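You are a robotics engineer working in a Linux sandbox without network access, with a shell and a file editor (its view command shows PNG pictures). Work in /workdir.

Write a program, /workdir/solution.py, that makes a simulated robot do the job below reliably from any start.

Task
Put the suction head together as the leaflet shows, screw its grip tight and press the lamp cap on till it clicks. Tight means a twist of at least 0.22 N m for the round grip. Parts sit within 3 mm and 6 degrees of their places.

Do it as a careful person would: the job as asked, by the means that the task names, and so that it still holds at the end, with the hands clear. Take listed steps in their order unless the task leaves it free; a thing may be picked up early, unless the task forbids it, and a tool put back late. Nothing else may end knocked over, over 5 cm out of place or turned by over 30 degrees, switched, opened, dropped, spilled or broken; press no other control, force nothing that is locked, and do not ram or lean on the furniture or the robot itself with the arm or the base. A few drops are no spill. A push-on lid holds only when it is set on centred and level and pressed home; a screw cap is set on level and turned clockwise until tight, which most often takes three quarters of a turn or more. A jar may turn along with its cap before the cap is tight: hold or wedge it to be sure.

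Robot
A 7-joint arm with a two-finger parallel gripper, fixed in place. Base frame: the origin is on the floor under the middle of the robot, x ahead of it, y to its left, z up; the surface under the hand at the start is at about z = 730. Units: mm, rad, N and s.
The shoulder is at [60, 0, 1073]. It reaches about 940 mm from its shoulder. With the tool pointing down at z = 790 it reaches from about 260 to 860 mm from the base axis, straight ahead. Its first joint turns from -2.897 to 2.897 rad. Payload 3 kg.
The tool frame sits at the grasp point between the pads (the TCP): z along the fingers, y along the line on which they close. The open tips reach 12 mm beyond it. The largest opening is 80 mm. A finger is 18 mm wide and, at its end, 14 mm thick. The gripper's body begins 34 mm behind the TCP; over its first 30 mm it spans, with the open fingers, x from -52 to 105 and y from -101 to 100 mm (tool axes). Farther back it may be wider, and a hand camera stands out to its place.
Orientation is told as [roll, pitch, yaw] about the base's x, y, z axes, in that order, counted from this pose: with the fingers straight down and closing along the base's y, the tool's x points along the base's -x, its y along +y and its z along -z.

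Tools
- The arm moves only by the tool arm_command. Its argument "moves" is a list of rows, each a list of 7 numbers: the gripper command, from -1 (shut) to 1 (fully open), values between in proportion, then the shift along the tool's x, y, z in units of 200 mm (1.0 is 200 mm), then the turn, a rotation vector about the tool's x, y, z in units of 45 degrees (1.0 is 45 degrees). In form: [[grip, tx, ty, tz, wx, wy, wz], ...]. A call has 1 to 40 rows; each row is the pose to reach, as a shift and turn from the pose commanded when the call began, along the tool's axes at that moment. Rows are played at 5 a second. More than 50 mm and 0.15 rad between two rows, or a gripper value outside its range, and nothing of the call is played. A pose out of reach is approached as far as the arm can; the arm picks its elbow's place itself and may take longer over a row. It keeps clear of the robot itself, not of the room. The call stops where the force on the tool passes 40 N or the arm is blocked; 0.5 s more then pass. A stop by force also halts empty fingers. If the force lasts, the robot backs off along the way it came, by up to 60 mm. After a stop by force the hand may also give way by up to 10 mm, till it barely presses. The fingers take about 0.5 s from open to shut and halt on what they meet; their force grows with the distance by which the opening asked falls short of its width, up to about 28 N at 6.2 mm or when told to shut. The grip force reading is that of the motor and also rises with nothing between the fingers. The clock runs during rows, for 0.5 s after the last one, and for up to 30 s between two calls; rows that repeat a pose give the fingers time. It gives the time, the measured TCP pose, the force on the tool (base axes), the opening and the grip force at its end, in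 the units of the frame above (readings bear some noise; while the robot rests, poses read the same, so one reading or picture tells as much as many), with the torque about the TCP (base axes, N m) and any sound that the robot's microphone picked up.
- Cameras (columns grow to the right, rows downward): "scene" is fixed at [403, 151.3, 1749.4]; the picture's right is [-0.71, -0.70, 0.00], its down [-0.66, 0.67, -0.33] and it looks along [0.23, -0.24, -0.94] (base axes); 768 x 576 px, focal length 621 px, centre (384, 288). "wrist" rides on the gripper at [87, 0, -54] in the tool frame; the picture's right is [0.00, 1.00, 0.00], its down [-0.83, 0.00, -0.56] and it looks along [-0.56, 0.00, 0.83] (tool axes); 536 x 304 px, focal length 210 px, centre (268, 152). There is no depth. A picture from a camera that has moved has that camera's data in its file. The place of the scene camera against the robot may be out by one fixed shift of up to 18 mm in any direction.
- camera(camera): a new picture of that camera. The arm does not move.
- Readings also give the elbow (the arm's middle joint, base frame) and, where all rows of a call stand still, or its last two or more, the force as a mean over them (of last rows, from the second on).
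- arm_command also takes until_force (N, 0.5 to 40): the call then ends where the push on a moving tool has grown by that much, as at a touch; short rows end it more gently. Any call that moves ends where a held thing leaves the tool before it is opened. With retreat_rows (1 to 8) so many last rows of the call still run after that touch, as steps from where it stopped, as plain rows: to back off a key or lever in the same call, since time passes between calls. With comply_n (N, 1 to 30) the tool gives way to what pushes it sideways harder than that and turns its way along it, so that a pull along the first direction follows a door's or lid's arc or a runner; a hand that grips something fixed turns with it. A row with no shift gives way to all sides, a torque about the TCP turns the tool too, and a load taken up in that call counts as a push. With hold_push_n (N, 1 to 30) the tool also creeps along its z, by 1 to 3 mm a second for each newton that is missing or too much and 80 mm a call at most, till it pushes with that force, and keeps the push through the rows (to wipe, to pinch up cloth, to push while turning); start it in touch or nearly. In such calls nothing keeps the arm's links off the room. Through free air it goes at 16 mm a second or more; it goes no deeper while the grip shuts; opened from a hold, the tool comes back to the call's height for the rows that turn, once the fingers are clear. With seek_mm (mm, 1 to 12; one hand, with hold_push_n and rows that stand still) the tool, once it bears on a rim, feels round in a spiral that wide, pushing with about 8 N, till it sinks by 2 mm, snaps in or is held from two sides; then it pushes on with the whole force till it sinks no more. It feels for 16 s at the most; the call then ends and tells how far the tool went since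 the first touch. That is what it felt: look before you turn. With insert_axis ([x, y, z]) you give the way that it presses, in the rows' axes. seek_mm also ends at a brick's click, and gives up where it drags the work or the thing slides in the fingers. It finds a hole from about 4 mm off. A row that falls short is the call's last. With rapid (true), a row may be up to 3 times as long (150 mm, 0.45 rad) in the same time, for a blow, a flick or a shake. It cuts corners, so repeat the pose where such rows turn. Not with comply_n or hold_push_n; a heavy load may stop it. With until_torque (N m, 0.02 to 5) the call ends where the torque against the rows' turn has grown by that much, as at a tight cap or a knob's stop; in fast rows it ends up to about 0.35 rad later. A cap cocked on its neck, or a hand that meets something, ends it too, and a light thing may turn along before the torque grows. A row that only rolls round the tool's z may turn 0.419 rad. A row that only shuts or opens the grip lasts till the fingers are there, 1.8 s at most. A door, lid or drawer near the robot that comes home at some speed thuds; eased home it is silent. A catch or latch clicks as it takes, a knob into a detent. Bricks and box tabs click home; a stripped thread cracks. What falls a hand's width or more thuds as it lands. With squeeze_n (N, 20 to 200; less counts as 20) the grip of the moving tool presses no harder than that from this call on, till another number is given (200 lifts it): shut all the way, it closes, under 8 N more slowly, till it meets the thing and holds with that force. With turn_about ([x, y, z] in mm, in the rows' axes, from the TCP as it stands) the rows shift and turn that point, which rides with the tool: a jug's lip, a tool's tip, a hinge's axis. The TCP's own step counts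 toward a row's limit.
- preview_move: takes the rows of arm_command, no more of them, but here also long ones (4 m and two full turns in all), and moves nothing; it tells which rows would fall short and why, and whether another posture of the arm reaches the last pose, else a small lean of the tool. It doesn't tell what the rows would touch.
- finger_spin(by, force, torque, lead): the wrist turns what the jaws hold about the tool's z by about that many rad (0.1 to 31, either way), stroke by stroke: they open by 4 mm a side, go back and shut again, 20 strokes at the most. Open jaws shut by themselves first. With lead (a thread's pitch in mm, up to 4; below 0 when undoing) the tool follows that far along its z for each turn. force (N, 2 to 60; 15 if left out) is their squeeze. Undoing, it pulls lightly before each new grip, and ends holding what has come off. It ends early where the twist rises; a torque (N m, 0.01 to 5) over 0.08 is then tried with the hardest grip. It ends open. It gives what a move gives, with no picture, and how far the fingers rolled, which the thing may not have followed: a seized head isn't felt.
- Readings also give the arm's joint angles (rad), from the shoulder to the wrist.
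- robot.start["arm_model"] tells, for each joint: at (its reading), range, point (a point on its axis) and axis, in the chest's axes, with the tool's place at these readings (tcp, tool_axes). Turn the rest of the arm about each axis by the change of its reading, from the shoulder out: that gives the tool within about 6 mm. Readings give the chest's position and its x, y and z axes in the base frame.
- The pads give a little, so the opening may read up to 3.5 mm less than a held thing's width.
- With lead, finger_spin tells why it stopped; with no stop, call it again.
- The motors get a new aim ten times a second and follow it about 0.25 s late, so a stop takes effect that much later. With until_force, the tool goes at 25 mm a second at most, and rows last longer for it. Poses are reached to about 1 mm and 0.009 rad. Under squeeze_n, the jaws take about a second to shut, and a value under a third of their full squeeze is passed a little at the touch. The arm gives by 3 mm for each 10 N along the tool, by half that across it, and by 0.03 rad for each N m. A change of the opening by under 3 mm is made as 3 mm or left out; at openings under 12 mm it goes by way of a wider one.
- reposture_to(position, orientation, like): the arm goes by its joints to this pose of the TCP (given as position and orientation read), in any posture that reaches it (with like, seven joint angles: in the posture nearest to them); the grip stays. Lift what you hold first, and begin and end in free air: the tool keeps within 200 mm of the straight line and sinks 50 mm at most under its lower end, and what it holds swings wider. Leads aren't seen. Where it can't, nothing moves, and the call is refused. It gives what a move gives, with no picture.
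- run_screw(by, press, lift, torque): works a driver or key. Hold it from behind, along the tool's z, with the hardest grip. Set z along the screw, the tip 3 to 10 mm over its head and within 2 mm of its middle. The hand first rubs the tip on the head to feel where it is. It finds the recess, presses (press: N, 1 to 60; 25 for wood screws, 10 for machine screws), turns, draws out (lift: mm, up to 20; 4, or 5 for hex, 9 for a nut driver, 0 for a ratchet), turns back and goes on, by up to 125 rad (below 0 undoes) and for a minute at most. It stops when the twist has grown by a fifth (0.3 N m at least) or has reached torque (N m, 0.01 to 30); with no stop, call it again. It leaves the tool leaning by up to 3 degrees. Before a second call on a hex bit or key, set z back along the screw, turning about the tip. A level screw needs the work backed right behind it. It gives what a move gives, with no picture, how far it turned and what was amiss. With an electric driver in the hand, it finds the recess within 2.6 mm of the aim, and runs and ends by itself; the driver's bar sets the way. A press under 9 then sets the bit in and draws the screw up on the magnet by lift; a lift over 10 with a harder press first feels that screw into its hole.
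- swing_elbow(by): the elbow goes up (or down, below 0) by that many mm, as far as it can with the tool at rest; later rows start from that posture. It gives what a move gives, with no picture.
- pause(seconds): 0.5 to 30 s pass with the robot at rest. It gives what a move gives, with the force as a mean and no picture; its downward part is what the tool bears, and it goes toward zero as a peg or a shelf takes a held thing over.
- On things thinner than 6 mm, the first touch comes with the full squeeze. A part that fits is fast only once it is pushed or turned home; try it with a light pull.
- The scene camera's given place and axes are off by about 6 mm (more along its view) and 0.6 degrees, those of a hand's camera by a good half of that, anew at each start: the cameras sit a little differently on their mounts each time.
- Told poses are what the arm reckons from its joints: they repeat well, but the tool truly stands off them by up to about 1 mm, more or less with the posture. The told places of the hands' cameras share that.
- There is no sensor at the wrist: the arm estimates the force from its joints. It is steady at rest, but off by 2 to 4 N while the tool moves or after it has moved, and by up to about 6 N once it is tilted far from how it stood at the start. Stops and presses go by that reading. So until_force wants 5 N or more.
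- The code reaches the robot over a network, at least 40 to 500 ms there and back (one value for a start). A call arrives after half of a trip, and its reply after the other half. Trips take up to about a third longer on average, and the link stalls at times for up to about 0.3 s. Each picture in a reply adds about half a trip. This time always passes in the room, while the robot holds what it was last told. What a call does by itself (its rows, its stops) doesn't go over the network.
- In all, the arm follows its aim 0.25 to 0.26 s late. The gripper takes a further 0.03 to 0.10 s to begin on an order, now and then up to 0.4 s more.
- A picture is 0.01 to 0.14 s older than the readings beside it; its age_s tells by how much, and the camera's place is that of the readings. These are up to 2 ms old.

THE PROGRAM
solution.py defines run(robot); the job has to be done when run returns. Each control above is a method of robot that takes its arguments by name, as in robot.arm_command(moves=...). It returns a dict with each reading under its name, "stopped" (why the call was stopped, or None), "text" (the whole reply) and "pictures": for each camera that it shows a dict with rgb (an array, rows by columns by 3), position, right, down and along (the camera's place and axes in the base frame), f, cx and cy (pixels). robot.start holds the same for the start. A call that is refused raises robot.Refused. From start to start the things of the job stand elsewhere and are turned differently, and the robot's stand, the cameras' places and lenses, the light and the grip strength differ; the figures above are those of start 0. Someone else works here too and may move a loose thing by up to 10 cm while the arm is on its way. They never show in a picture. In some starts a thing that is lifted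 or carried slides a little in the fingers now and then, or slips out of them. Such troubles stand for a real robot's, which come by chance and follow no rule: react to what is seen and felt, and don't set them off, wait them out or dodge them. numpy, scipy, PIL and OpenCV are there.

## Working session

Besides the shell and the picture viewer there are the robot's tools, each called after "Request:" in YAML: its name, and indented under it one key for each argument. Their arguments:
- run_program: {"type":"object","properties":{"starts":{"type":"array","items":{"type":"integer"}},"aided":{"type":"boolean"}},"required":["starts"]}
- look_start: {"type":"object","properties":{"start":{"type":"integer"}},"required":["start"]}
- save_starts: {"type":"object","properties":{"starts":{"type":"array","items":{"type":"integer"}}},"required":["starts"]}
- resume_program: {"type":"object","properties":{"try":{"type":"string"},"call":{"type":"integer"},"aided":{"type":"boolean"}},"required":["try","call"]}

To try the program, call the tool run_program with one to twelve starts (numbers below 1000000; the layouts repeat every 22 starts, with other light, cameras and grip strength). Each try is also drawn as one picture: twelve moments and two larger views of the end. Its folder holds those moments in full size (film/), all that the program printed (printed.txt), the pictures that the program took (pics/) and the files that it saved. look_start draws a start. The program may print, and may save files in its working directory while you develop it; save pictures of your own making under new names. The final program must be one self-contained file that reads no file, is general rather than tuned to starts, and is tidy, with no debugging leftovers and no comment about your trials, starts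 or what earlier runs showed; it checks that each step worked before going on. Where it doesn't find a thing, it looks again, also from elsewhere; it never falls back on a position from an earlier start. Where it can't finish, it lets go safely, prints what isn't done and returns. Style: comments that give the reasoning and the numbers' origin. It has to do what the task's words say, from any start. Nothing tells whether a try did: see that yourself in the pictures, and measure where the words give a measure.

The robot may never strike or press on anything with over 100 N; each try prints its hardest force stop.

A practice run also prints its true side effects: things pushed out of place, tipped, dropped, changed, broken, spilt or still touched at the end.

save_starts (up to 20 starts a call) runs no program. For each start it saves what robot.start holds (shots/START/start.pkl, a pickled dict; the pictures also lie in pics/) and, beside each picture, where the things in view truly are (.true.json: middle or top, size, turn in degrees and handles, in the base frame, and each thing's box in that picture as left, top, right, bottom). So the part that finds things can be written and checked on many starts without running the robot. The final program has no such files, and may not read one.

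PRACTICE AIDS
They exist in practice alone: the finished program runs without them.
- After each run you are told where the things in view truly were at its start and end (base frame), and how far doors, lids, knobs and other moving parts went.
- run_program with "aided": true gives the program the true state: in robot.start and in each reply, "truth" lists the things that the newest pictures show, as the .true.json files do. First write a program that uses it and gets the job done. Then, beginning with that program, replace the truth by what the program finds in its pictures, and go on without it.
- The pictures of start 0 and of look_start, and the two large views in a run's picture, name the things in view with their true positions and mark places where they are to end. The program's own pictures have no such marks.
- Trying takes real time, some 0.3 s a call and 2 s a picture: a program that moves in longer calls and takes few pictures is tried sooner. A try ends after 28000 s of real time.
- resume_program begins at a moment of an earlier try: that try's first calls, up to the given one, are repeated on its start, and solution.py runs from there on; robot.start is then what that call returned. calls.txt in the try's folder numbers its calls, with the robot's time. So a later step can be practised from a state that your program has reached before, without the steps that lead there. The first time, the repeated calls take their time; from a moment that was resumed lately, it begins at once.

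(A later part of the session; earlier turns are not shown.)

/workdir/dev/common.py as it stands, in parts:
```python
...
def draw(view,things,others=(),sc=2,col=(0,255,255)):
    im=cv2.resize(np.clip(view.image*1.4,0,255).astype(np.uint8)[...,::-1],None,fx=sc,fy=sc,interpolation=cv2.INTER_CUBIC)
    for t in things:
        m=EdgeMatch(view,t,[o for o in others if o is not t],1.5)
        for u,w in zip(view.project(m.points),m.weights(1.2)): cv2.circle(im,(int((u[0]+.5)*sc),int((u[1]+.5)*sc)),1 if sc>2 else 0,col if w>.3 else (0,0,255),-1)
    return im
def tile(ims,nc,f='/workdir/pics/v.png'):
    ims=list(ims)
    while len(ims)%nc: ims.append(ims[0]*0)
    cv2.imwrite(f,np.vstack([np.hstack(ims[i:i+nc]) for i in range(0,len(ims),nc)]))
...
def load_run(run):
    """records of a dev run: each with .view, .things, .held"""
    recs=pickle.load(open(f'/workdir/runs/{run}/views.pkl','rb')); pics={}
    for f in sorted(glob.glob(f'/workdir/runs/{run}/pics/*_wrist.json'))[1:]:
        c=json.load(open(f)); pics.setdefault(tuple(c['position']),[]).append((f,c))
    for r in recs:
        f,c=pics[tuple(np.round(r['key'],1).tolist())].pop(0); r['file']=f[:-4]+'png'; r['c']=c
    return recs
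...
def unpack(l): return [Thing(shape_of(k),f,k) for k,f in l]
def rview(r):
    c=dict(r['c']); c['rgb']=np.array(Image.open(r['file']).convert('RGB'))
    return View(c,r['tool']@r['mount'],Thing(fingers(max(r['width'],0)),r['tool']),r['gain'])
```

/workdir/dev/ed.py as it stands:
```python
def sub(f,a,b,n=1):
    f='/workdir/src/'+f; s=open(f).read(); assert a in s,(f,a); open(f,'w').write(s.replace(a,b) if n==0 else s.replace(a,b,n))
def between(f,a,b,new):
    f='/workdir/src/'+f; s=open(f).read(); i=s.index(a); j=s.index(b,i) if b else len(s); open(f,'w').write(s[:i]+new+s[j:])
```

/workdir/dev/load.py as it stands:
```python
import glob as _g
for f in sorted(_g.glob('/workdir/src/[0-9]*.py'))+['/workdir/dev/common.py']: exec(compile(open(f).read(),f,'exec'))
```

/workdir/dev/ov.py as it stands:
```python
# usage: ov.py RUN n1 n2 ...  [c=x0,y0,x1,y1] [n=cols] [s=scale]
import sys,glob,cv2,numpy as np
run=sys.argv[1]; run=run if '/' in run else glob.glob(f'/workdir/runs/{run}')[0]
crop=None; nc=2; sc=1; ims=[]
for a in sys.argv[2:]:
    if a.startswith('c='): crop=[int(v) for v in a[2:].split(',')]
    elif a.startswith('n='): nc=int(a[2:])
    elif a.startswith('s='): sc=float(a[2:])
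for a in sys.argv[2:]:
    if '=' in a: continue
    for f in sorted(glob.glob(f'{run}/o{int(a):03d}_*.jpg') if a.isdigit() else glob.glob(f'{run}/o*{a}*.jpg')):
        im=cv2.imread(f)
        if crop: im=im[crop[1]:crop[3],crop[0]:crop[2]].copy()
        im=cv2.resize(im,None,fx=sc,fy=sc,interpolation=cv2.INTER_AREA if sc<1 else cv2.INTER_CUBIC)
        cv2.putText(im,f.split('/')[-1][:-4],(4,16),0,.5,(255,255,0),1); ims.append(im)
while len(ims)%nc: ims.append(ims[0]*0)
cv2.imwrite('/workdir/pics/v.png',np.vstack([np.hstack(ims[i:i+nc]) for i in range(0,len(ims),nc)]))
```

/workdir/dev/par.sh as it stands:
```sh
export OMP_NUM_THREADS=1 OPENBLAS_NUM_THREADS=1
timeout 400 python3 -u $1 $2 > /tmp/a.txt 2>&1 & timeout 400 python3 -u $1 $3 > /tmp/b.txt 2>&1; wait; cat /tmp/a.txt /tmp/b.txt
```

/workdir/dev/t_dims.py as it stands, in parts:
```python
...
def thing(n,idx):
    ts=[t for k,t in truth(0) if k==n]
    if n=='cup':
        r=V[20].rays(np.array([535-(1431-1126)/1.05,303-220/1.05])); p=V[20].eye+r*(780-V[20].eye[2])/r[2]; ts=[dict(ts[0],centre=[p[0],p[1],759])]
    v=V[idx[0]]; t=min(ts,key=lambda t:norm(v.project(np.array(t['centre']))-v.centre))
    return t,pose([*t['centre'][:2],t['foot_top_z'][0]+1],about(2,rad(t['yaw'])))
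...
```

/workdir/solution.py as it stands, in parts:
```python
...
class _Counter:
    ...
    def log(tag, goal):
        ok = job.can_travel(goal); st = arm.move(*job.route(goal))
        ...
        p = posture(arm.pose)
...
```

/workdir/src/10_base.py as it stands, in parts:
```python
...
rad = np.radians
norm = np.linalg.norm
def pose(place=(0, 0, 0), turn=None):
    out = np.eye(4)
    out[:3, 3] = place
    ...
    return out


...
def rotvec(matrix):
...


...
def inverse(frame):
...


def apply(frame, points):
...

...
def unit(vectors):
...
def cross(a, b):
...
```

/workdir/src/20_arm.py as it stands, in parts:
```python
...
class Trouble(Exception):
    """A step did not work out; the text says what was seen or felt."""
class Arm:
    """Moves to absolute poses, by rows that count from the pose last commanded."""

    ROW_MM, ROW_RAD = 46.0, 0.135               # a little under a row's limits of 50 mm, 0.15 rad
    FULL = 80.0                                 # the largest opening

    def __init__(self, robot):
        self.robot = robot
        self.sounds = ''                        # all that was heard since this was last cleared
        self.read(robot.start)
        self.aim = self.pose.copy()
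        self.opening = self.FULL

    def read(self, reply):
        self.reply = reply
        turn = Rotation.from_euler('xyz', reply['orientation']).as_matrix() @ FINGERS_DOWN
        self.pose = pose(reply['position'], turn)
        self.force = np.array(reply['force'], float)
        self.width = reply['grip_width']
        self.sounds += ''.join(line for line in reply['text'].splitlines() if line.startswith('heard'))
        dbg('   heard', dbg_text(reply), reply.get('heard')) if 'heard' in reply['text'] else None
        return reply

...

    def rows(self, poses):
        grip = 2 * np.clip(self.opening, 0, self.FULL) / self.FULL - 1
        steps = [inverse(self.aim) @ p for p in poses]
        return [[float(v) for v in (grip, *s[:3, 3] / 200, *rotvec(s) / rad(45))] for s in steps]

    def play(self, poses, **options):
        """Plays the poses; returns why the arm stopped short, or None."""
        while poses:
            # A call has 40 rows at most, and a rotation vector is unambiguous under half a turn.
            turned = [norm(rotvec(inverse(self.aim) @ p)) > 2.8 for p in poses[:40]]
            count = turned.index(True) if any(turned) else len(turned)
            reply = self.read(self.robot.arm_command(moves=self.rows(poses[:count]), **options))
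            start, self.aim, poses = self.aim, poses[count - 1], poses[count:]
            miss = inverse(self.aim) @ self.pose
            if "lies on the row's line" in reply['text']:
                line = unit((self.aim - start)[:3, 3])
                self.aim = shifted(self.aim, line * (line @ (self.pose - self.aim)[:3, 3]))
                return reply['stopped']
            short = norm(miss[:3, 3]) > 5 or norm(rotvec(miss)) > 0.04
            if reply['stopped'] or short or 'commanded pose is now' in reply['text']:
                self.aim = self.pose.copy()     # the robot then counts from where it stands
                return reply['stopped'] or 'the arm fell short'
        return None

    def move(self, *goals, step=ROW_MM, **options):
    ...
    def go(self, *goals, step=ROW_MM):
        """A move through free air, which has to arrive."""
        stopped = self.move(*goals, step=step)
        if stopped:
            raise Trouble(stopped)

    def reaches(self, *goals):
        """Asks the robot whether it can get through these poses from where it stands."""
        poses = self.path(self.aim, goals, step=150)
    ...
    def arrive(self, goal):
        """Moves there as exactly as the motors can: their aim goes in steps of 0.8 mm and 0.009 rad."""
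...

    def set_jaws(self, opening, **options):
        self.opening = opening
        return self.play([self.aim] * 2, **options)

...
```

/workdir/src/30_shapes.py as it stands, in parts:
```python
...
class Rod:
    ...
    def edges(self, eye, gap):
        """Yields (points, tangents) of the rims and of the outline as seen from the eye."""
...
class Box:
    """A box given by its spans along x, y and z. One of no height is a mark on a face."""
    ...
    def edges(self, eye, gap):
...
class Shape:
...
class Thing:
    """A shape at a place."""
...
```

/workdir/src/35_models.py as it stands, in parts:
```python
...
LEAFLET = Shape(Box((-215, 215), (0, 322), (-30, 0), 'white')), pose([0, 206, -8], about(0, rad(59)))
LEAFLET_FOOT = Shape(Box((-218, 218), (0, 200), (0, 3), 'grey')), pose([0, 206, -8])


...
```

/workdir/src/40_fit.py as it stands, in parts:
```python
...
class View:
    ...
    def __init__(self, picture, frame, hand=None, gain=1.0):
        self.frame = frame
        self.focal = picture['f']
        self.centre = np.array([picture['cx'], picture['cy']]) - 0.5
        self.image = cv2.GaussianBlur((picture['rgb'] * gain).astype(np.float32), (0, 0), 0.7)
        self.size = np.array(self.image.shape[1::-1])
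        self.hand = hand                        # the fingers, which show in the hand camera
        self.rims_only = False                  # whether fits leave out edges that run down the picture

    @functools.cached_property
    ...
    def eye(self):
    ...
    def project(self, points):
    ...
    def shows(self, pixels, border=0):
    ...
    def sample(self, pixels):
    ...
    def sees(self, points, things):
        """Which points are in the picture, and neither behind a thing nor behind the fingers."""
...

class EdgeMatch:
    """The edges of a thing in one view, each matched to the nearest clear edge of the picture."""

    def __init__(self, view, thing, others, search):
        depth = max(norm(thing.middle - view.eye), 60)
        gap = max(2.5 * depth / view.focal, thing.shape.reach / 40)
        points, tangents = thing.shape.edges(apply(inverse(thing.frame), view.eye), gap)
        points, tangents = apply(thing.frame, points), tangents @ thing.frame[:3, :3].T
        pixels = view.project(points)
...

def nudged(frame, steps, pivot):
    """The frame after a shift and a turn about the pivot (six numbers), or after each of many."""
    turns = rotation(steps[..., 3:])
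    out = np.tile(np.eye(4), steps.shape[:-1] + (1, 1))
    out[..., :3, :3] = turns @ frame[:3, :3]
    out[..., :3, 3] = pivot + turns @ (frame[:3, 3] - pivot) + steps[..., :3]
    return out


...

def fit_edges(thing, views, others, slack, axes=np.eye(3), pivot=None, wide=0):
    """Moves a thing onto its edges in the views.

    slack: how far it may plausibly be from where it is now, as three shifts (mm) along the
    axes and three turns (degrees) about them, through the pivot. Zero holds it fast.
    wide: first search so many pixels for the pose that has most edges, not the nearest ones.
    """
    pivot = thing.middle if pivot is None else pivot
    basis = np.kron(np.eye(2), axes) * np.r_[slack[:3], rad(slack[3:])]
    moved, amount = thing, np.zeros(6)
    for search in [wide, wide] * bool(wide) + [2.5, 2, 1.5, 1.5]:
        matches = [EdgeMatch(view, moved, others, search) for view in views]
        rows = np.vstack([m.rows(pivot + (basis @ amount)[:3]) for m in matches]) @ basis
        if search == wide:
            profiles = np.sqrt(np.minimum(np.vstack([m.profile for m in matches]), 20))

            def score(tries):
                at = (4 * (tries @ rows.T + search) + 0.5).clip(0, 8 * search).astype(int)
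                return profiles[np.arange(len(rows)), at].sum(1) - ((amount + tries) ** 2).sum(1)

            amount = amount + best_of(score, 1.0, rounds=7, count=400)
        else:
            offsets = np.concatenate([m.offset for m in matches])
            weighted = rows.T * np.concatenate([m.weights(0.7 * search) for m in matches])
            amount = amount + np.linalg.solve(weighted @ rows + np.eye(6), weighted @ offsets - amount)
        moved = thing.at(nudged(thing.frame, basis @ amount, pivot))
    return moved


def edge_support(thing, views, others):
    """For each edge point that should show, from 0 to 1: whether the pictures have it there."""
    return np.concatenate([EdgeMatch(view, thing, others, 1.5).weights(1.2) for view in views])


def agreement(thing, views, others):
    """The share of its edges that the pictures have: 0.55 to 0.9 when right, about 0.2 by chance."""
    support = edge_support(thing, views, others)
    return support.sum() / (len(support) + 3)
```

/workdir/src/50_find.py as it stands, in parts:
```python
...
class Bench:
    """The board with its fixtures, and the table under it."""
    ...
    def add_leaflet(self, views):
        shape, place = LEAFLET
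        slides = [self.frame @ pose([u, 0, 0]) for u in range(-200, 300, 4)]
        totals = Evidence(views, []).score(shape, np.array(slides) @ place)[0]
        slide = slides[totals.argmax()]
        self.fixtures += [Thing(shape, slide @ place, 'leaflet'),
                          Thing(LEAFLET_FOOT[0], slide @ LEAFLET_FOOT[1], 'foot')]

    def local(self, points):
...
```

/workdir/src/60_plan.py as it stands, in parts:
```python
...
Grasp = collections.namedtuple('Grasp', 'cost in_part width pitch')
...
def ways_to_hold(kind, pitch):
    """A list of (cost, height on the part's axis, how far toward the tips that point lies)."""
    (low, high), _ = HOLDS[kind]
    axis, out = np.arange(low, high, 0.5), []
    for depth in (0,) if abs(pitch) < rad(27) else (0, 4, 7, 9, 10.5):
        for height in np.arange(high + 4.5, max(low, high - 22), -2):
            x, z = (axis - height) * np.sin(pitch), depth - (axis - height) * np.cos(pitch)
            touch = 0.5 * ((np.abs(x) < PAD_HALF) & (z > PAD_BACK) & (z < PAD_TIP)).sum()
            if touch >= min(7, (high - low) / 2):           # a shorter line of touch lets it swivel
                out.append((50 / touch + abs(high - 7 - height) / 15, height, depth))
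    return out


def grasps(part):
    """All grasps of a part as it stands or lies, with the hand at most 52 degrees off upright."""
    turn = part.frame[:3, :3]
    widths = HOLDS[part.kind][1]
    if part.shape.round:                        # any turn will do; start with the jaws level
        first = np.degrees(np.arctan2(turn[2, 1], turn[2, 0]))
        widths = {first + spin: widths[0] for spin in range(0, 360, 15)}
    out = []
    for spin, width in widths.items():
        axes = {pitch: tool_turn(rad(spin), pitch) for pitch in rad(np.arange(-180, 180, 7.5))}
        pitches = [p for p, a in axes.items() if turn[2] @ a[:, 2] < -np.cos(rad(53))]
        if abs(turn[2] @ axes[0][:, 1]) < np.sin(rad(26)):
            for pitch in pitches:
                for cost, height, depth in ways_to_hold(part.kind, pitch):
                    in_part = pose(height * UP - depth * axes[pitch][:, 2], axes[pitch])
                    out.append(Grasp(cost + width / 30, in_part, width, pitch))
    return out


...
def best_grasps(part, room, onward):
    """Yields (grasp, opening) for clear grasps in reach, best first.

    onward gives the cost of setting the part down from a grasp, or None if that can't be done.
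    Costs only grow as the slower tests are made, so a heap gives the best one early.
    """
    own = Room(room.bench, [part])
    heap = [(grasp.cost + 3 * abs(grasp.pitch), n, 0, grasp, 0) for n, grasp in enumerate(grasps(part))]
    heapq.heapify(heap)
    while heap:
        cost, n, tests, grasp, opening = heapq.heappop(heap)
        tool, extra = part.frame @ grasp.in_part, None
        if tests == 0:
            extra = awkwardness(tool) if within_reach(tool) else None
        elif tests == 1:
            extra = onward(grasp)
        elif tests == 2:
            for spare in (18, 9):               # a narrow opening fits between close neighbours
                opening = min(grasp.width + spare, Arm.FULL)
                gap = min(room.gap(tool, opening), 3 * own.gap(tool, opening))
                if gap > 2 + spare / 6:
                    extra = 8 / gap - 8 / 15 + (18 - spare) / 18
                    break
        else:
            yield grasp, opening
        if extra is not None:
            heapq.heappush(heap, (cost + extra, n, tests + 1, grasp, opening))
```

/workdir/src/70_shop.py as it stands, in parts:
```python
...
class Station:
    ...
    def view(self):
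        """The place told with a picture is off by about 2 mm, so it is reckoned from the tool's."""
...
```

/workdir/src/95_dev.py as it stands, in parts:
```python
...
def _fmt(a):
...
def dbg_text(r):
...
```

```bash
cd /workdir; python3 - <<'E'
import glob,re,collections,numpy as np
d=collections.defaultdict(list)
for f in glob.glob('runs/012_*/log.txt'):
    k=None
    for l in open(f):
        p=l.split()
        if len(p)>2 and p[1]=='STEP': k=p[2]
        if 'before grip' in l: d[k].append(float(p[-1]))
for k,v in d.items(): print(k,len(v),np.round(np.sort(v)[:6],2),np.median(v))
E
head -30 runs/012_start15/calls.txt; cat runs/013_start21/printed.txt | head -30; tail -5 runs/013_start21/log.txt | cut -c1-200; sed -n '/^def run/,$p' solution.py | tail -32
```

```text
mount 8 [0.69 0.86 0.87 0.87 0.88 0.89] 0.875
cup 8 [0.64 0.64 0.67 0.71 0.73 0.75] 0.72
motor 10 [0.01 0.5  0.54 0.56 0.56 0.59] 0.575
filter 7 [0.79 0.83 0.85 0.85 0.86 0.86] 0.85
impeller 7 [0.85 0.88 0.88 0.89 0.89 0.9 ] 0.89
cell 46 [0.43 0.55 0.58 0.59 0.6  0.63] 0.71
bar 6 [0.76 0.8  0.82 0.83 0.83 0.83] 0.825
panel 10 [0.69 0.7  0.71 0.72 0.73 0.74] 0.735
cover 7 [0.87 0.88 0.88 0.89 0.9  0.9 ] 0.89
grip 3 [0.7  0.77 0.77] 0.77
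cap 5 [0.43 0.69 0.78 0.81 0.83] 0.78
1 1.0 s arm_command
2 1.1 s preview_move
3 4.5 s arm_command
4 4.5 s camera
5 4.6 s preview_move
6 6.8 s arm_command
7 6.8 s camera
8 7.0 s preview_move
9 10.7 s arm_command
10 10.8 s camera
11 10.9 s preview_move
12 16.5 s arm_command
13 16.5 s camera
14 18.3 s arm_command
15 18.4 s preview_move
16 22.0 s arm_command
17 22.1 s camera
18 22.1 s preview_move
19 24.8 s arm_command
20 24.9 s camera
21 25.0 s preview_move
22 28.1 s arm_command
23 28.2 s camera
24 28.3 s preview_move
25 31.5 s arm_command
26 31.5 s camera
27 31.6 s preview_move
28 34.4 s arm_command
29 34.5 s camera
30 34.6 s preview_move
322 [760,200,900] y-45 t-25 strain 0.75 True model 591.53 -0.58 0.60 1.27 real [1.95,1.64,1.01,0.78,0.36]  mean force: [-0.43,-0.15,0.61]
325 [760,200,900] y0 t-25 strain 0.90 True model 562.37 -0.01 0.29 0.01 real [2.2,1.72,1.2,0.62,-0.7]  mean force: [-0.34,0.2,-0.03]
328 [760,200,900] y45 t-25 strain 0.42 True model 590.69 0.58 0.59 -1.26 real [2.36,1.63,1.2,0.89,-1.53]  mean force: [-0.5,-0.48,0.07]
331 [760,200,900] y90 t-25 strain 0.42 True model 650.27 0.49 1.10 -1.90 real [2.34,1.31,1.1,1.37,-2.13]  mean force: [-0.42,0.62,0.52]
334 [760,200,900] y135 t-25 strain 0.96 True model 711.49 0.28 1.62 -2.46 real [2.36,0.71,0.94,1.78,-2.62]  mean force: [-1.05,-0.11,0.01]
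        cv2.putText(im, f"{name} t={_D['job'].arm.reply['t']:.0f}", (300, 590), 0, .8, (255, 255, 0), 2)
        cv2.imwrite(name + '.jpg', im, [1, 88])
_run = run
def run(robot):
    if RESUME and 'position' not in robot.start: robot.start.update(RESUME[1]['reply'])
    try:
        _run(robot)
    except Exception:
        dbg('CRASH', traceback.format_exc()); print(traceback.format_exc()[-100:])
    pickle.dump(_D['snaps'], open('snaps.pkl', 'wb'))
    pickle.dump(_D['views'], open('views.pkl', 'wb'))
    dbg('END real', time.time() - _D['t0'])

def run(robot):
    job = Assembler(robot); dbg_start(job); arm = job.arm
    job.set_up()
    cap = [p for p in job.loose if p.kind == 'cap'][0]
    for yaw in (-100, -10, 80, 170):
        axes = tool_turn(azimuth(cap.middle) + rad(yaw), rad(-10))
        job.travel(pose(cap.middle - axes @ (EYE + 150 * GAZE), axes)); job.view()
    def log(tag, goal):
        ok = job.can_travel(goal); st = arm.move(*job.route(goal))
        j = np.array(arm.reply['joint angles'] if 'joint angles' in arm.reply else arm.reply['joint_angles'])
        p = posture(arm.pose)
        dbg(tag, 'strain', strain(goal), ok, 'model', p[0], p[1], p[2], p[3] - rad(45), 'real', j[2:], (st or '')[:20], dbg_text(arm.reply)[:110])
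    for place in ([540, 210, 900], [400, -250, 900], [760, 200, 900]):
        for tilt in (45, 25, -25):
            for yaw in (-100, -45, 0, 45, 90, 135, 170, 195):
                goal = pose(place, tool_turn(azimuth(place) + rad(yaw), rad(tilt)))
                if strain(goal) < 1.15: log(f'{place} y{yaw} t{tilt}', goal)
            arm.move(pose([500, 0, 950], tool_turn(0.5)))
    pickle.dump(_D['views'], open('views.pkl', 'wb'))
```

```bash
cd /workdir; cat > /tmp/e.py <<'E'
exec(open('/workdir/dev/ed.py').read())
sub('40_fit.py',"""        self.rims_only = False                  # whether fits leave out edges that run down the picture
""","")
between('40_fit.py','class EdgeMatch:','def nudged','''class Edges:
    """The picture's nearest clear edges at some pixels, looked for across the given directions."""

    def __init__(self, view, pixels, along, search):
        self.along, self.across = along, along[:, ::-1] * [1, -1]
        # The change of colour over one pixel, in quarter-pixel steps across each edge.
        steps = np.arange(-search - 0.75, search + 0.76, 0.25)
        line = pixels[:, None] + steps[:, None] * self.across[:, None]
        colours = sum(view.sample(line + k * along[:, None]) for k in (-1, 0, 1)) / 3
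        change, steps = norm(colours[:, 4:] - colours[:, :-4], axis=2), steps[3:-3]
        left, here, right = change[:, :-2], change[:, 1:-1], change[:, 2:]
        peaks = here * ((here >= left) & (here > right))
        pick = np.arange(len(pixels)), (np.sqrt(peaks) * np.exp(-(steps / search) ** 2)).argmax(1)
        bend = np.minimum(left[pick] - 2 * here[pick] + right[pick], -1e-6)
        between = np.clip((left[pick] - right[pick]) / bend / 2, -0.5, 0.5)
        self.offset, self.strength, self.profile = steps[pick[1]] + 0.25 * between, peaks[pick], here
        self.pixels = pixels + self.offset[:, None] * self.across

    def weights(self, scale):
        """Faint edges (grain gives up to 3 grey levels a pixel) and far ones count for little."""
        return np.clip((self.strength - 2.5) / 5, 0, 1) / (1 + (self.offset / scale) ** 2) ** 2


class EdgeMatch(Edges):
    """The edges of a thing in one view, or only its rims (those that run across the picture)."""

    def __init__(self, view, thing, others, search, rims=False):
        depth = max(norm(thing.middle - view.eye), 60)
        gap = max(2.5 * depth / view.focal, thing.shape.reach / 40)
        points, tangents = thing.shape.edges(apply(inverse(thing.frame), view.eye), gap)
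        points, tangents = apply(thing.frame, points), tangents @ thing.frame[:3, :3].T
        pixels = view.project(points)
        along = view.project(points + 0.1 * tangents) - pixels
        keep = view.sees(points, others) & (norm(along, axis=1) > 0.02 * view.focal / depth)
        if rims:
            keep &= np.abs(unit(along)[:, 0]) > 0.45
        super().__init__(view, pixels[keep], unit(along[keep]), search)
        self.points = points[keep]
        # How far an edge moves across itself in the picture for each mm that its point moves.
        local = (self.points - view.eye) @ view.frame[:3, :3]
        inward = -(self.across * local[:, :2]).sum(1, keepdims=True) / local[:, 2:]
        self.slope = np.hstack([self.across, inward]) * view.focal / local[:, 2:] @ view.frame[:3, :3].T

    def rows(self, pivot):
        """The offsets' change with a shift of the thing and with its turn about the pivot."""
        return np.hstack([self.slope, np.cross(self.points - pivot, self.slope)])


class Landmarks:
    """The clear rims of a held part. It rides with the camera, so they stay put unless it slides."""

    def __init__(self, view, part):
        match = EdgeMatch(view, part, [], 1.5, rims=True)
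        clear = match.weights(1.5) > 0.5
        self.pixels, self.along = match.pixels[clear], match.along[clear]

    def persist(self, view):
        """A swivel moves the far rim more than the near one, so each has to be where it was."""
        if len(self.pixels) < 6:
            return False
        kept = Edges(view, self.pixels, self.along, 1.5).weights(1.0) > 0.3
        rows = self.pixels[:, 1]
        upper = rows < (rows.min() + rows.max()) / 2
        dbg('   marks', [kept[half].mean() for half in (upper, ~upper)], upper.sum(), (~upper).sum())
        return all(kept[half].mean() > 0.45 for half in (upper, ~upper) if half.sum() > 2)


''')
sub('40_fit.py',"pivot=None, wide=0):","pivot=None, wide=0, rims=False):")
sub('40_fit.py',"EdgeMatch(view, moved, others, search) for","EdgeMatch(view, moved, others, search, rims) for")
sub('40_fit.py',"def edge_support(thing, views, others):","def edge_support(thing, views, others, rims=False):")
sub('40_fit.py',"EdgeMatch(view, thing, others, 1.5).weights","EdgeMatch(view, thing, others, 1.5, rims).weights")
sub('40_fit.py',"def agreement(thing, views, others):","def agreement(thing, views, others, rims=False):")
sub('40_fit.py',"support = edge_support(thing, views, others)","support = edge_support(thing, views, others, rims)")
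E
python3 /tmp/e.py
cat > dev/t_marks.py <<'E'
import sys; exec(open('/workdir/dev/load.py').read())
LAST=[None]
def dbg(*a): LAST[0]=a[1:]
res=collections.defaultdict(list)
for run in sys.argv[1:]:
    recs=load_run(run); marks=None
    for n,r in enumerate(recs):
        if not r['held']: marks=None; continue
        tool=r['tool']; part=unpack(r['held'])[0]; v=rview(r)
        if marks is None:
            marks=Landmarks(v,part); first=inverse(tool)@part.frame; v0=v;p0=part; tool0=tool; k=0
            m=EdgeMatch(v,part,[],1.5,True); pts=m.points[m.weights(1.5)>.5]; continue
        k+=1
        if k>1: continue
        LAST[0]=None
        ok=marks.persist(v)
        if not ok: print(run[-2:],int(r['t']),part.kind,'LOST',len(marks.pixels),[_fmt(x) for x in LAST[0] or []])
        row=[ok]; px=marks.pixels.copy()
        for d in ([0,0,1,0,0,0],[0,0,2,0,0,0],[0,0,5,0,0,0],[0,0,0,0,rad(2),0],[0,0,0,0,rad(5),0]):
            T=tool0@nudged(np.eye(4),np.array(d,float),np.zeros(3))@inverse(tool0)
            marks.pixels=px+v0.project(apply(T,pts))-v0.project(pts); row.append(marks.persist(v))
        res[part.kind].append(row+[len(px)])
for k,v in res.items(): print(k,len(v),np.mean(v,0).round(2))
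E
sh dev/par.sh dev/t_marks.py "012_start3 012_start4 012_start5 012_start6" "012_start8 012_start15 012_start21"
```

```text
t3 600 cell LOST 10 ['[0.43,1.0]', '7', '3']
t3 679 panel LOST 98 ['[0.28,0.86]', '39', '59']
t3 1124 cover LOST 10 ['[1.0,0.44]', '1', '9']
t4 525 panel LOST 0 []
t5 600 panel LOST 0 []
t6 115 mount LOST 47 ['[0.57,0.21]', '14', '33']
t6 455 cell LOST 39 ['[0.0,0.83]', '4', '35']
mount 4 [  0.75   0.25   0.     0.     0.25   0.   120.75]
cup 4 [  1.    0.    0.    0.    0.    0.  150.5]
motor 6 [ 1.    0.    0.    0.    0.67  0.   62.83]
filter 4 [  1.    0.    0.    0.    0.5   0.  104. ]
impeller 4 [  1.     0.     0.     0.     1.     0.25 182.5 ]
cell 24 [ 0.92  0.    0.    0.    0.12  0.   45.5 ]
bar 3 [ 1.    0.    0.    0.    0.    0.   28.67]
panel 5 [ 0.4  0.   0.   0.   0.4  0.  51.6]
cover 5 [ 0.8  0.   0.2  0.   0.4  0.  15.6]
grip 1 [ 1.  0.  0.  0.  0.  0. 85.]
cap 1 [ 1.  0.  0.  0.  1.  0. 33.]
t8 336 cell LOST 53 ['[0.27,0.97]', '15', '38']
t8 606 panel LOST 1 []
15 600 panel LOST 86 ['[0.26,0.76]', '35', '51']
21 296 cell LOST 58 ['[0.38,0.98]', '16', '42']
21 418 cell LOST 17 ['[0.43,0.9]', '7', '10']
21 518 panel LOST 89 ['[0.27,0.9]', '41', '48']
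21 882 cap LOST 10 ['[0.0,0.38]', '2', '8']
mount 3 [  1.     0.     0.     0.     0.     0.   116.33]
cup 3 [  1.     0.     0.     0.     0.33   0.   149.  ]
motor 3 [ 1.    0.    0.    0.    0.67  0.   57.  ]
filter 3 [  1.   0.   0.   0.   0.   0. 102.]
impeller 3 [  1.     0.     0.     0.     1.     0.67 122.  ]
cell 19 [ 0.84  0.    0.    0.    0.26  0.11 45.79]
bar 3 [ 1.    0.    0.    0.    0.    0.   39.67]
panel 5 [ 0.4  0.   0.   0.   0.4  0.  70.4]
cover 2 [1.  0.  0.5 0.  0.5 0.  8. ]
grip 2 [  1.   0.   0.   0.   0.   0. 192.]
cap 4 [ 0.75  0.25  0.    0.    1.    0.5  24.25]
```

```bash
cd /workdir; ls runs/012_start21 | grep -E "cover|panel" | tr '\n' ' '; python3 dev/ov.py 012_start21 above_cover held_cover seated_cover s=0.6 n=2
```

```text
o105_review_panel.jpg o106_review_panel.jpg o107_above_panel.jpg o108_held_panel.jpg o109_held_panel.jpg o110_hover_panel.jpg o111_held_panel.jpg o112_hover_panel.jpg o113_seated_panel.jpg o114_review_panel.jpg o115_review_panel.jpg o116_above_panel.jpg o117_held_panel.jpg o118_held_panel.jpg o119_hover_panel.jpg o120_held_panel.jpg o121_hover_panel.jpg o122_seated_panel.jpg o123_review_cover.jpg o124_review_cover.jpg o125_above_cover.jpg o126_held_cover.jpg o127_held_cover.jpg o128_hover_cover.jpg o129_held_cover.jpg o130_hover_cover.jpg o131_seated_cover.jpg 
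```

View /workdir/pics/v.png

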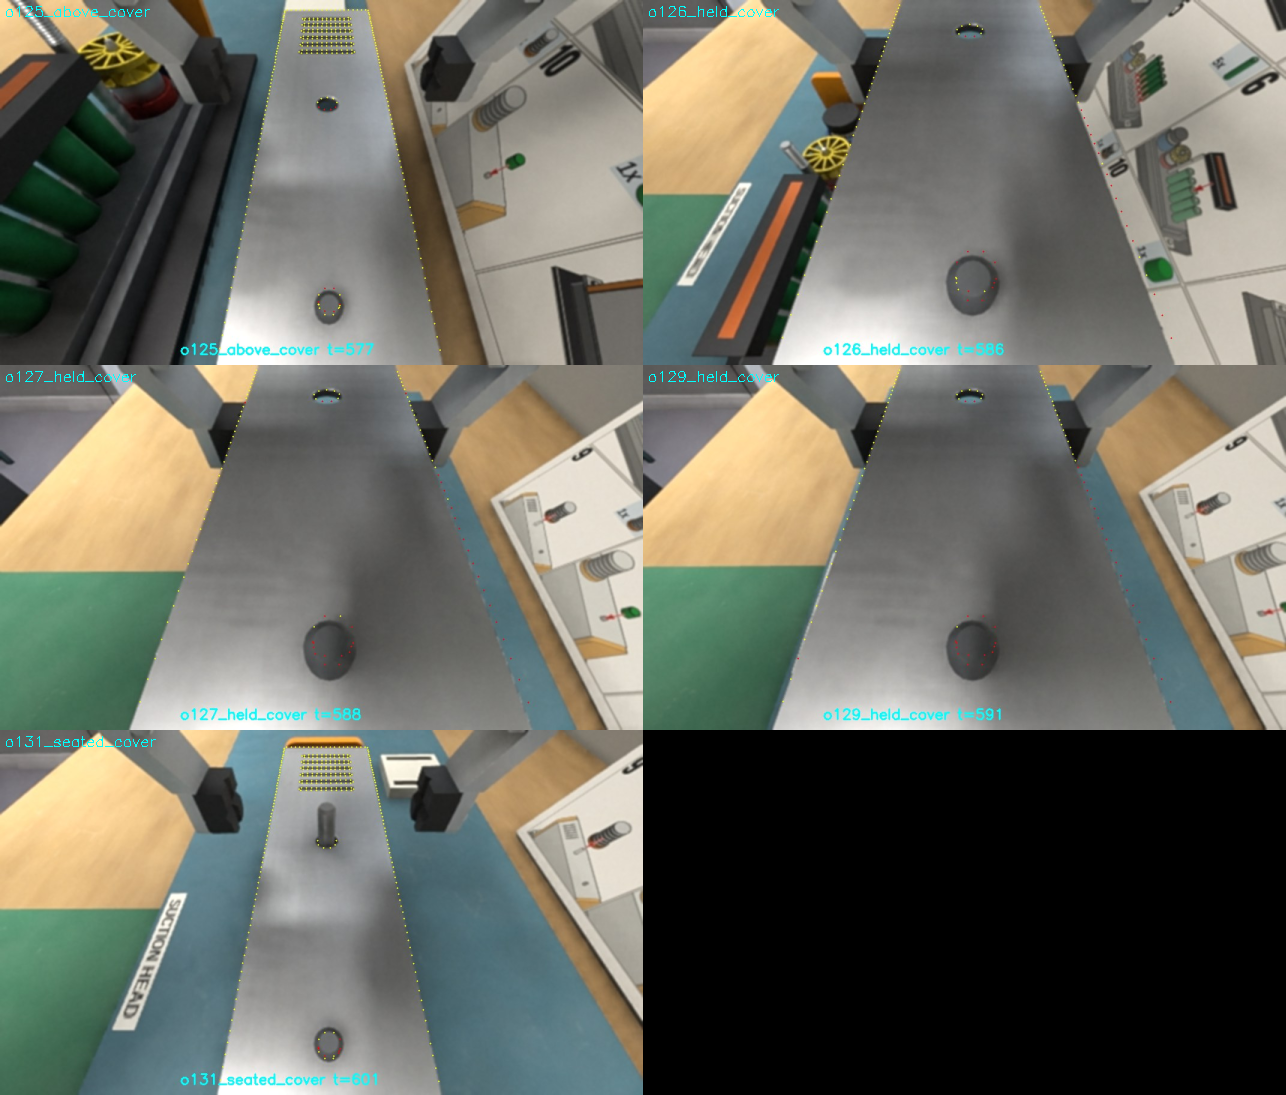

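```bash
cd /workdir; cat > /tmp/e.py <<'E'
exec(open('/workdir/dev/ed.py').read())
between('40_fit.py','class Landmarks:','def nudged','''class Landmarks:
    """The clear edges of a held part. It rides with the camera, so they stay put unless it slides.

    The sides of a round part are left out: they mirror the room, and a slide hardly moves them.
    """

    def __init__(self, view, part):
        match = EdgeMatch(view, part, [], 1.5, rims=part.shape.round)
        clear = match.weights(1.5) > 0.5
        self.pixels, self.along = match.pixels[clear], match.along[clear]

    def persist(self, view):
        """Some fade against a new background, but a swivel takes all those far from the pads."""
        if len(self.pixels) < 6:
            return False
        kept = Edges(view, self.pixels, self.along, 1.5).weights(1.0) > 0.3
        rows = self.pixels[:, 1]
        upper = rows < (rows.min() + rows.max()) / 2
        dbg('   marks', [kept[half].mean() for half in (upper, ~upper)], upper.sum(), (~upper).sum())
        return kept.mean() > 0.5 and all(kept[half].mean() > 0.2 for half in (upper, ~upper) if half.sum() > 5)


''')
E
python3 /tmp/e.py; sed -i 's/EdgeMatch(v,part,\[\],1.5,True)/EdgeMatch(v,part,[],1.5,part.shape.round)/' dev/t_marks.py
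sh dev/par.sh dev/t_marks.py "012_start3 012_start4 012_start5 012_start6" "012_start8 012_start15 012_start21"
```

```text
t6 115 mount LOST 47 ['[0.57,0.21]', '14', '33']
mount 4 [  0.75   0.25   0.     0.     0.75   0.   120.75]
cup 4 [  1.     0.     0.     0.     0.25   0.   150.5 ]
motor 6 [ 1.    0.17  0.    0.    1.    0.   62.83]
filter 4 [  1.    0.    0.    0.    0.5   0.  104. ]
impeller 4 [  1.     0.     0.     0.     0.75   0.   182.5 ]
cell 24 [ 1.    0.    0.    0.    0.42  0.12 45.5 ]
bar 3 [  1.   1.   1.   0.   1.   1. 305.]
panel 5 [  1.    1.    0.8   0.8   1.    0.4 149.8]
cover 5 [  1.    0.    0.    0.    0.    0.  102.4]
grip 1 [ 1.  0.  0.  0.  0.  0. 85.]
cap 1 [ 1.  0.  0.  0.  1.  1. 33.]
21 882 cap LOST 10 ['[0.0,0.38]', '2', '8']
mount 3 [  1.     0.     0.     0.     0.33   0.   116.33]
cup 3 [  1.     0.     0.     0.     0.33   0.   149.  ]
motor 3 [ 1.    0.    0.    0.    0.67  0.   57.  ]
filter 3 [  1.     0.     0.     0.     0.33   0.   102.  ]
impeller 3 [  1.     0.     0.     0.     1.     0.67 122.  ]
cell 19 [ 1.    0.05  0.    0.    0.26  0.21 45.79]
bar 3 [  1.     1.     1.     0.     1.     0.67 276.67]
panel 5 [  1.    0.6   0.4   0.6   1.    0.2 166.2]
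cover 2 [ 1.   0.   0.   0.   0.5  0.  76.5]
grip 2 [  1.   0.   0.   0.   0.   0. 192.]
cap 4 [ 0.75  0.    0.    0.    0.75  0.75 24.25]
```

```bash
cd /workdir; cat > /tmp/e.py <<'E'
exec(open('/workdir/dev/ed.py').read())
between('40_fit.py','''        rows = self.pixels[:, 1]
''','def nudged','''        rows = self.pixels[:, 1]
        upper, rims = rows < (rows.min() + rows.max()) / 2, np.abs(self.along[:, 0]) > 0.45
        shares = [kept[group].mean() for group in (upper, ~upper, upper & rims, ~upper & rims) if group.sum() > 5]
        dbg('   marks', kept.mean(), shares, len(kept))
        return kept.mean() > 0.5 and min(shares, default=1) > 0.2


''')
E
python3 /tmp/e.py; sh dev/par.sh dev/t_marks.py "012_start3 012_start4 012_start5 012_start6" "012_start8 012_start15 012_start21" | grep -E "LOST|bar|panel|cover"
```

```text
t6 115 mount LOST 47 ['0.32', '[0.57,0.21,0.57,0.21]', '47']
bar 3 [  1.   0.   0.   0.   0.   0. 305.]
panel 5 [  1.    0.4   0.4   0.4   0.8   0.4 149.8]
cover 5 [  1.    0.    0.    0.    0.    0.  102.4]
21 882 cap LOST 10 ['0.30', '[0.38,0.38]', '10']
bar 3 [  1.     0.     0.     0.     0.     0.   276.67]
panel 5 [  1.    0.2   0.2   0.2   0.6   0.2 166.2]
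cover 2 [ 1.   0.   0.   0.   0.5  0.  76.5]
```

```bash
cd /workdir; grep -A4 "STEP motor" runs/012_start1/log.txt | head -12 | cut -c1-200; cat > /tmp/v.py <<'E'
exec(open('/workdir/dev/load.py').read())
recs=load_run('012_start1'); ims=[]
rs=[r for r in recs if r['t']>140][:2]+[recs[6],recs[7]]
for r in rs:
    v=rview(r); th=[t for t in unpack(recs[-1]['things']) if t.kind in('leaflet','foot','motor')]
    ims.append(np.ascontiguousarray(draw(v,th,[],sc=2)[::-1,::-1])); print(r['t'])
tile([cv2.resize(i,None,fx=.7,fy=.7,interpolation=cv2.INTER_AREA) for i in ims],2)
E
python3 /tmp/v.py
```

```text
131 STEP motor -41.00
131   call 91
141   find motor motor@[859.3,248.9,744.6]/90 1386.89 0.51
141 TROUBLE the motor cannot be reached | 
141 STEP motor -41.00
141   call 98
161   find motor motor@[859.3,249.1,744.7]/90 1509.50 0.51
161 TROUBLE the motor cannot be reached | 
161 STEP motor -41.00
161   call 110
168    preview would fall short: row 13,14,15 (row 13: joint 7 at its end (1 is at the shoulder); short by 2.0 mm and 1.745 rad; another posture of the arm reaches the last pose)
179   find motor motor@[859.0,249.0,744.8]/90 1367.34 0.48
140.9
154.3
27.6
31.0
```

View /workdir/pics/v.png

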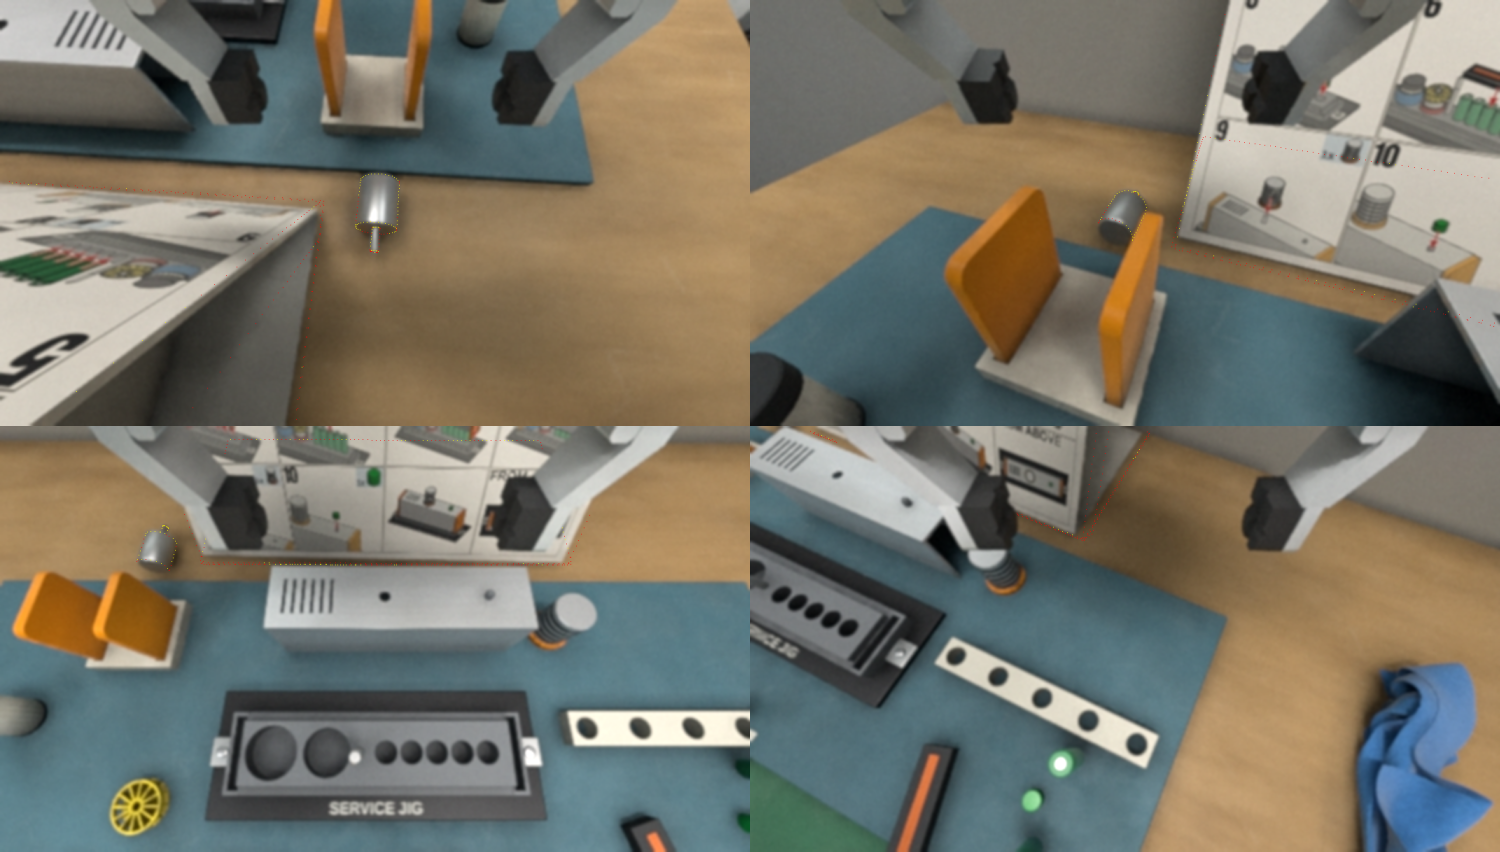

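```bash
cd /workdir; cat > /tmp/e.py <<'E'
exec(open('/workdir/dev/ed.py').read())
# ---- arm
sub('20_arm.py',"""        self.aim = self.pose.copy()
        self.opening = self.FULL
""","""        self.aim, self.home = self.pose.copy(), self.pose.copy()
        self.opening = self.FULL
""")
sub('20_arm.py',"""        self.width = reply['grip_width']
""","""        self.width, self.joints = reply['grip_width'], reply['joint angles']
""")
sub('20_arm.py',"""        dbg('   heard', dbg_text(reply), reply.get('heard')) if 'heard' in reply['text'] else None
""","""        dbg('   heard', dbg_text(reply)[:150]) if 'heard' in reply['text'] else None
        dbg('   STOP', dbg_text(reply)[:250], self.pose[:3, 3], self.force) if reply['stopped'] and 'was asked' not in reply['stopped'] else None
""")
between('20_arm.py',"    def rows(self, poses):","    def play",'''    def rows(self, poses):
        grip, turn, out = 2 * np.clip(self.opening, 0, self.FULL) / self.FULL - 1, np.zeros(3), []
        for step in inverse(self.aim) @ np.array(poses):
            short = rotvec(step)                # past half a turn, the long way round carries on
            turn = min(short, short - 2 * np.pi * unit(short), key=lambda way: norm(way - turn))
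            out.append([float(v) for v in (grip, *step[:3, 3] / 200, *turn / rad(45))])
        return out

''')
sub('20_arm.py',"""        \"\"\"A move through free air, which has to arrive.\"\"\"
        stopped = self.move(*goals, step=step)
        if stopped:
            raise Trouble(stopped)
""","""        \"\"\"A move through free air, which has to arrive.\"\"\"
        stopped = self.move(*goals, step=step)
        if stopped == self.ASTRAY and norm((goals[-1] - self.pose)[:3, 3]) < 15:
            stopped = self.move(goals[-1], step=step)       # after a push, the aim was not quite known
        if stopped:
            raise Trouble(stopped)
""")
sub('20_arm.py',"or 'the arm fell short'","or self.ASTRAY")
sub('20_arm.py',"""# the largest opening
""","""# the largest opening
    ASTRAY = 'the arm fell short'
""")
sub('20_arm.py',"""    def set_jaws(""","""    def reposture(self):
        \"\"\"At the pose in which the arm began, takes up the posture that it had there.\"\"\"
        start = self.robot.start
        self.read(self.robot.reposture_to(position=list(start['position']), like=list(start['joint angles']),
                                          orientation=list(start['orientation'])))
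        self.aim = self.pose.copy()

    def set_jaws(""")
# ---- models
sub('35_models.py',"""LEAFLET_FOOT = Shape(Box((-218, 218), (0, 200), (0, 3), 'grey')), pose([0, 206, -8])
""","""LEAFLET_FOOT = Shape(Box((-216, 216), (0, 200), (0, 3), 'grey'),
                     *[Box((x - 1, x + 1), (y, 166), (1.66 * y - 70, 1.66 * y), 'grey')
                       for x in (-214, 214) for y in (42, 84, 126)]), pose([0, 206, -8])
""")
# ---- plan
sub('60_plan.py',"(0, 4, 7, 9, 10.5):","(0, 4, 7, 9, 10.5, 13, 15, 16.5):")
sub('60_plan.py',"if touch >= min(7, (high - low) / 2):  ","if touch >= 5:                         ")
sub('60_plan.py',"""                    out.append(Grasp(cost + width / 30, in_part, width, pitch))
""","""                    # The camera sees a panel edge on if it is taken by its faces, and loses track of it.
                    out.append(Grasp(cost + 4 * (width < 10), in_part, width, pitch))
""")
sub('60_plan.py',"if gap > 2 + spare / 6:","if gap > 0.5 + spare / 6:")
sub('60_plan.py',"extra = 8 / gap - 8 / 15 + (18 - spare) / 18","extra = 12 / gap - 12 / 15 + (18 - spare) / 18")
# ---- find
sub('50_find.py',"""        slide = slides[totals.argmax()]
        self.fixtures += [Thing(shape, slide @ place, 'leaflet'),
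                          Thing(LEAFLET_FOOT[0], slide @ LEAFLET_FOOT[1], 'foot')]
""","""        leaflet = Thing(shape, slides[totals.argmax()] @ place, 'leaflet')
        dbg('leaflet', inverse(self.frame) @ leaflet.frame @ inverse(place))
        leaflet = fit_edges(leaflet, views, [], (3, 3, 0, 0, 0, 0.3), axes=self.frame[:3, :3], wide=6)
        dbg('leaflet', inverse(self.frame) @ leaflet.frame @ inverse(place), agreement(leaflet, views, []))
        self.fixtures += [leaflet, Thing(LEAFLET_FOOT[0], leaflet.frame @ inverse(place) @ LEAFLET_FOOT[1], 'foot')]
""")
E
python3 /tmp/e.py
cat > /tmp/v.py <<'E'
exec(open('/workdir/dev/load.py').read())
import sys
def dbg(*a): print(' '.join(_fmt(x) for x in a))
for run in sys.argv[1:]:
    recs=load_run(run); last=recs[12]
    for r in recs[:10]: r['mount']=last['mount']; r['gain']=last['gain']
    views=[rview(r) for r in recs[:10]]
    s=pickle.load(open(f'/workdir/runs/{run}/snaps.pkl','rb')); s=s[min(s)]
    b=Bench(s['bench']); b.add_leaflet(views)
    if run=='012_start1':
        ims=[np.ascontiguousarray(draw(v,b.fixtures[3:],[],sc=2)[::-1,::-1]) for v in [views[5],views[6],views[7],rview([r for r in recs if r['t']>140][0])]]
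        tile([cv2.resize(i,None,fx=.7,fy=.7,interpolation=cv2.INTER_AREA) for i in ims],2)
E
sh dev/par.sh /tmp/v.py "012_start1 012_start3 012_start4 012_start5" "012_start6 012_start8 012_start15 012_start21"
```

```text
leaflet [12.0, -0.0, -0.0]r[-0.0, -0.0, -0.0]
leaflet [3.24, 8.04, -0.0]r[0.0, 0.0, -1.1] 0.41
leaflet [68.0, 0.0, 0.0]r[-0.0, 0.0, -0.0]
leaflet [68.05, 9.06, 0.0]r[-0.0, -0.0, -0.7] 0.43
leaflet [92.0, 0.0, 0.0]r[-0.0, 0.0, 0.0]
leaflet [91.53, 7.07, 0.0]r[0.0, 0.0, -0.1] 0.40
leaflet [92.0, -0.0, 0.0]r[-0.0, -0.0, -0.0]
leaflet [82.42, -2.54, 0.0]r[0.0, -0.0, 0.4] 0.36
leaflet [84.0, 0.0, 0.0]r[-0.0, 0.0, -0.0]
leaflet [85.16, 0.68, 0.0]r[-0.0, 0.0, -0.3] 0.39
leaflet [60.0, 0.0, 0.0]r[-0.0, 0.0, 0.0]
leaflet [52.81, -1.69, 0.0]r[0.0, 0.0, -0.0] 0.36
leaflet [72.0, 0.0, 0.0]r[0.0, -0.0, -0.0]
leaflet [73.91, -0.71, 0.0]r[0.0, -0.0, -0.6] 0.36
leaflet [80.0, 0.0, 0.0]r[0.0, 0.0, 0.0]
leaflet [68.18, 1.91, -0.0]r[-0.0, -0.0, -0.7] 0.40
```

```bash
cd /workdir; python3 -c "
import json
print([t['name'] for t in json.load(open('shots/1/pics/000_scene.true.json'))['things']])"; cat dev/tri.py | head -20; cat > /tmp/v.py <<'E'
exec(open('/workdir/dev/load.py').read())
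ims=[]
for run in ('012_start1',):
    recs=load_run(run); last=recs[12]
    for r in recs[:10]: r['mount']=last['mount']; r['gain']=last['gain']
    L=[t for t in unpack(last['things']) if t.kind=='leaflet'][0]
    for cor in ([-215,0,0],[215,0,0],[-215,322,0]):
        P=apply(L.frame,cor); got=[]
        for n,r in enumerate(recs):
            v=rview(r); u=v.project(P)
            if v.shows(u,12) and (inverse(v.frame)@[*P,1])[2]>30 and all(norm(v.eye-e)>40 for e,_ in got): got.append((v.eye,(n,v)))
        got.sort(key=lambda g:norm(g[0]-P))
        for _,(n,v) in got[:4]:
            u=v.project(P); im=np.clip(v.image*1.3,0,255).astype(np.uint8)[...,::-1]
            M=np.array([[5,0,150-5*u[0]],[0,5,150-5*u[1]]]); im=cv2.warpAffine(im,M,(300,300),flags=cv2.INTER_CUBIC)
            for d,c in (([-np.sign(cor[0])*20,0,0],(0,0,255)),([0,20,0],(0,255,0)),([0,0,-10],(255,0,0))):
                w=(v.project(apply(L.frame,np.add(cor,d)))-u)*5+150; cv2.line(im,(150,150),tuple(int(x) for x in w),c,1)
            cv2.putText(im,f'{n} {norm(v.eye-P):.0f}',(4,16),0,.5,(255,255,0),1); ims.append(im)
tile(ims,4)
E
python3 /tmp/v.py
```

```text
['dust cup', 'filter cartridge', 'motor mount', 'fan motor', 'impeller', 'battery cell', 'battery cell', 'battery cell', 'battery cell', 'battery cell', 'contact bar', 'end panel', 'end panel', 'head cover', 'round grip', 'lamp cap']
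import pickle,cv2,numpy as np
def proj(c,P):
    d=P-c['position']; z=d@c['along']
    return np.stack([c['cx']+c['f']*(d@c['right'])/z,c['cy']+c['f']*(d@c['down'])/z],-1)
def ortho(c,x0,x1,y0,y1,z,s):
    X,Y=np.meshgrid(np.arange(x1,x0,-1/s),np.arange(y1,y0,-1/s),indexing='ij')
    uv=proj(c,np.stack([X,Y,X*0+z],-1)).astype(np.float32)
    im=cv2.remap(np.ascontiguousarray(c['rgb']),uv[...,0]-.5,uv[...,1]-.5,cv2.INTER_CUBIC)
    im=np.clip((im/255.)**.6*300,0,255).astype(np.uint8)[...,::-1].copy()
    for y in range(int(np.ceil(y0/10))*10,int(y1),10):
        k=int((y1-y)*s); cv2.line(im,(k,0),(k,14 if y%50==0 else 7),(0,255,255)); 
        if y%50==0: cv2.putText(im,str(y),(k,25),0,.45,(0,255,255))
    for x in range(int(np.ceil(x0/10))*10,int(x1),10):
        k=int((x1-x)*s); cv2.line(im,(0,k),(7,k),(0,255,255))
        if x%20==0: cv2.putText(im,str(x),(8,k+4),0,.45,(0,255,255))
    return im
```

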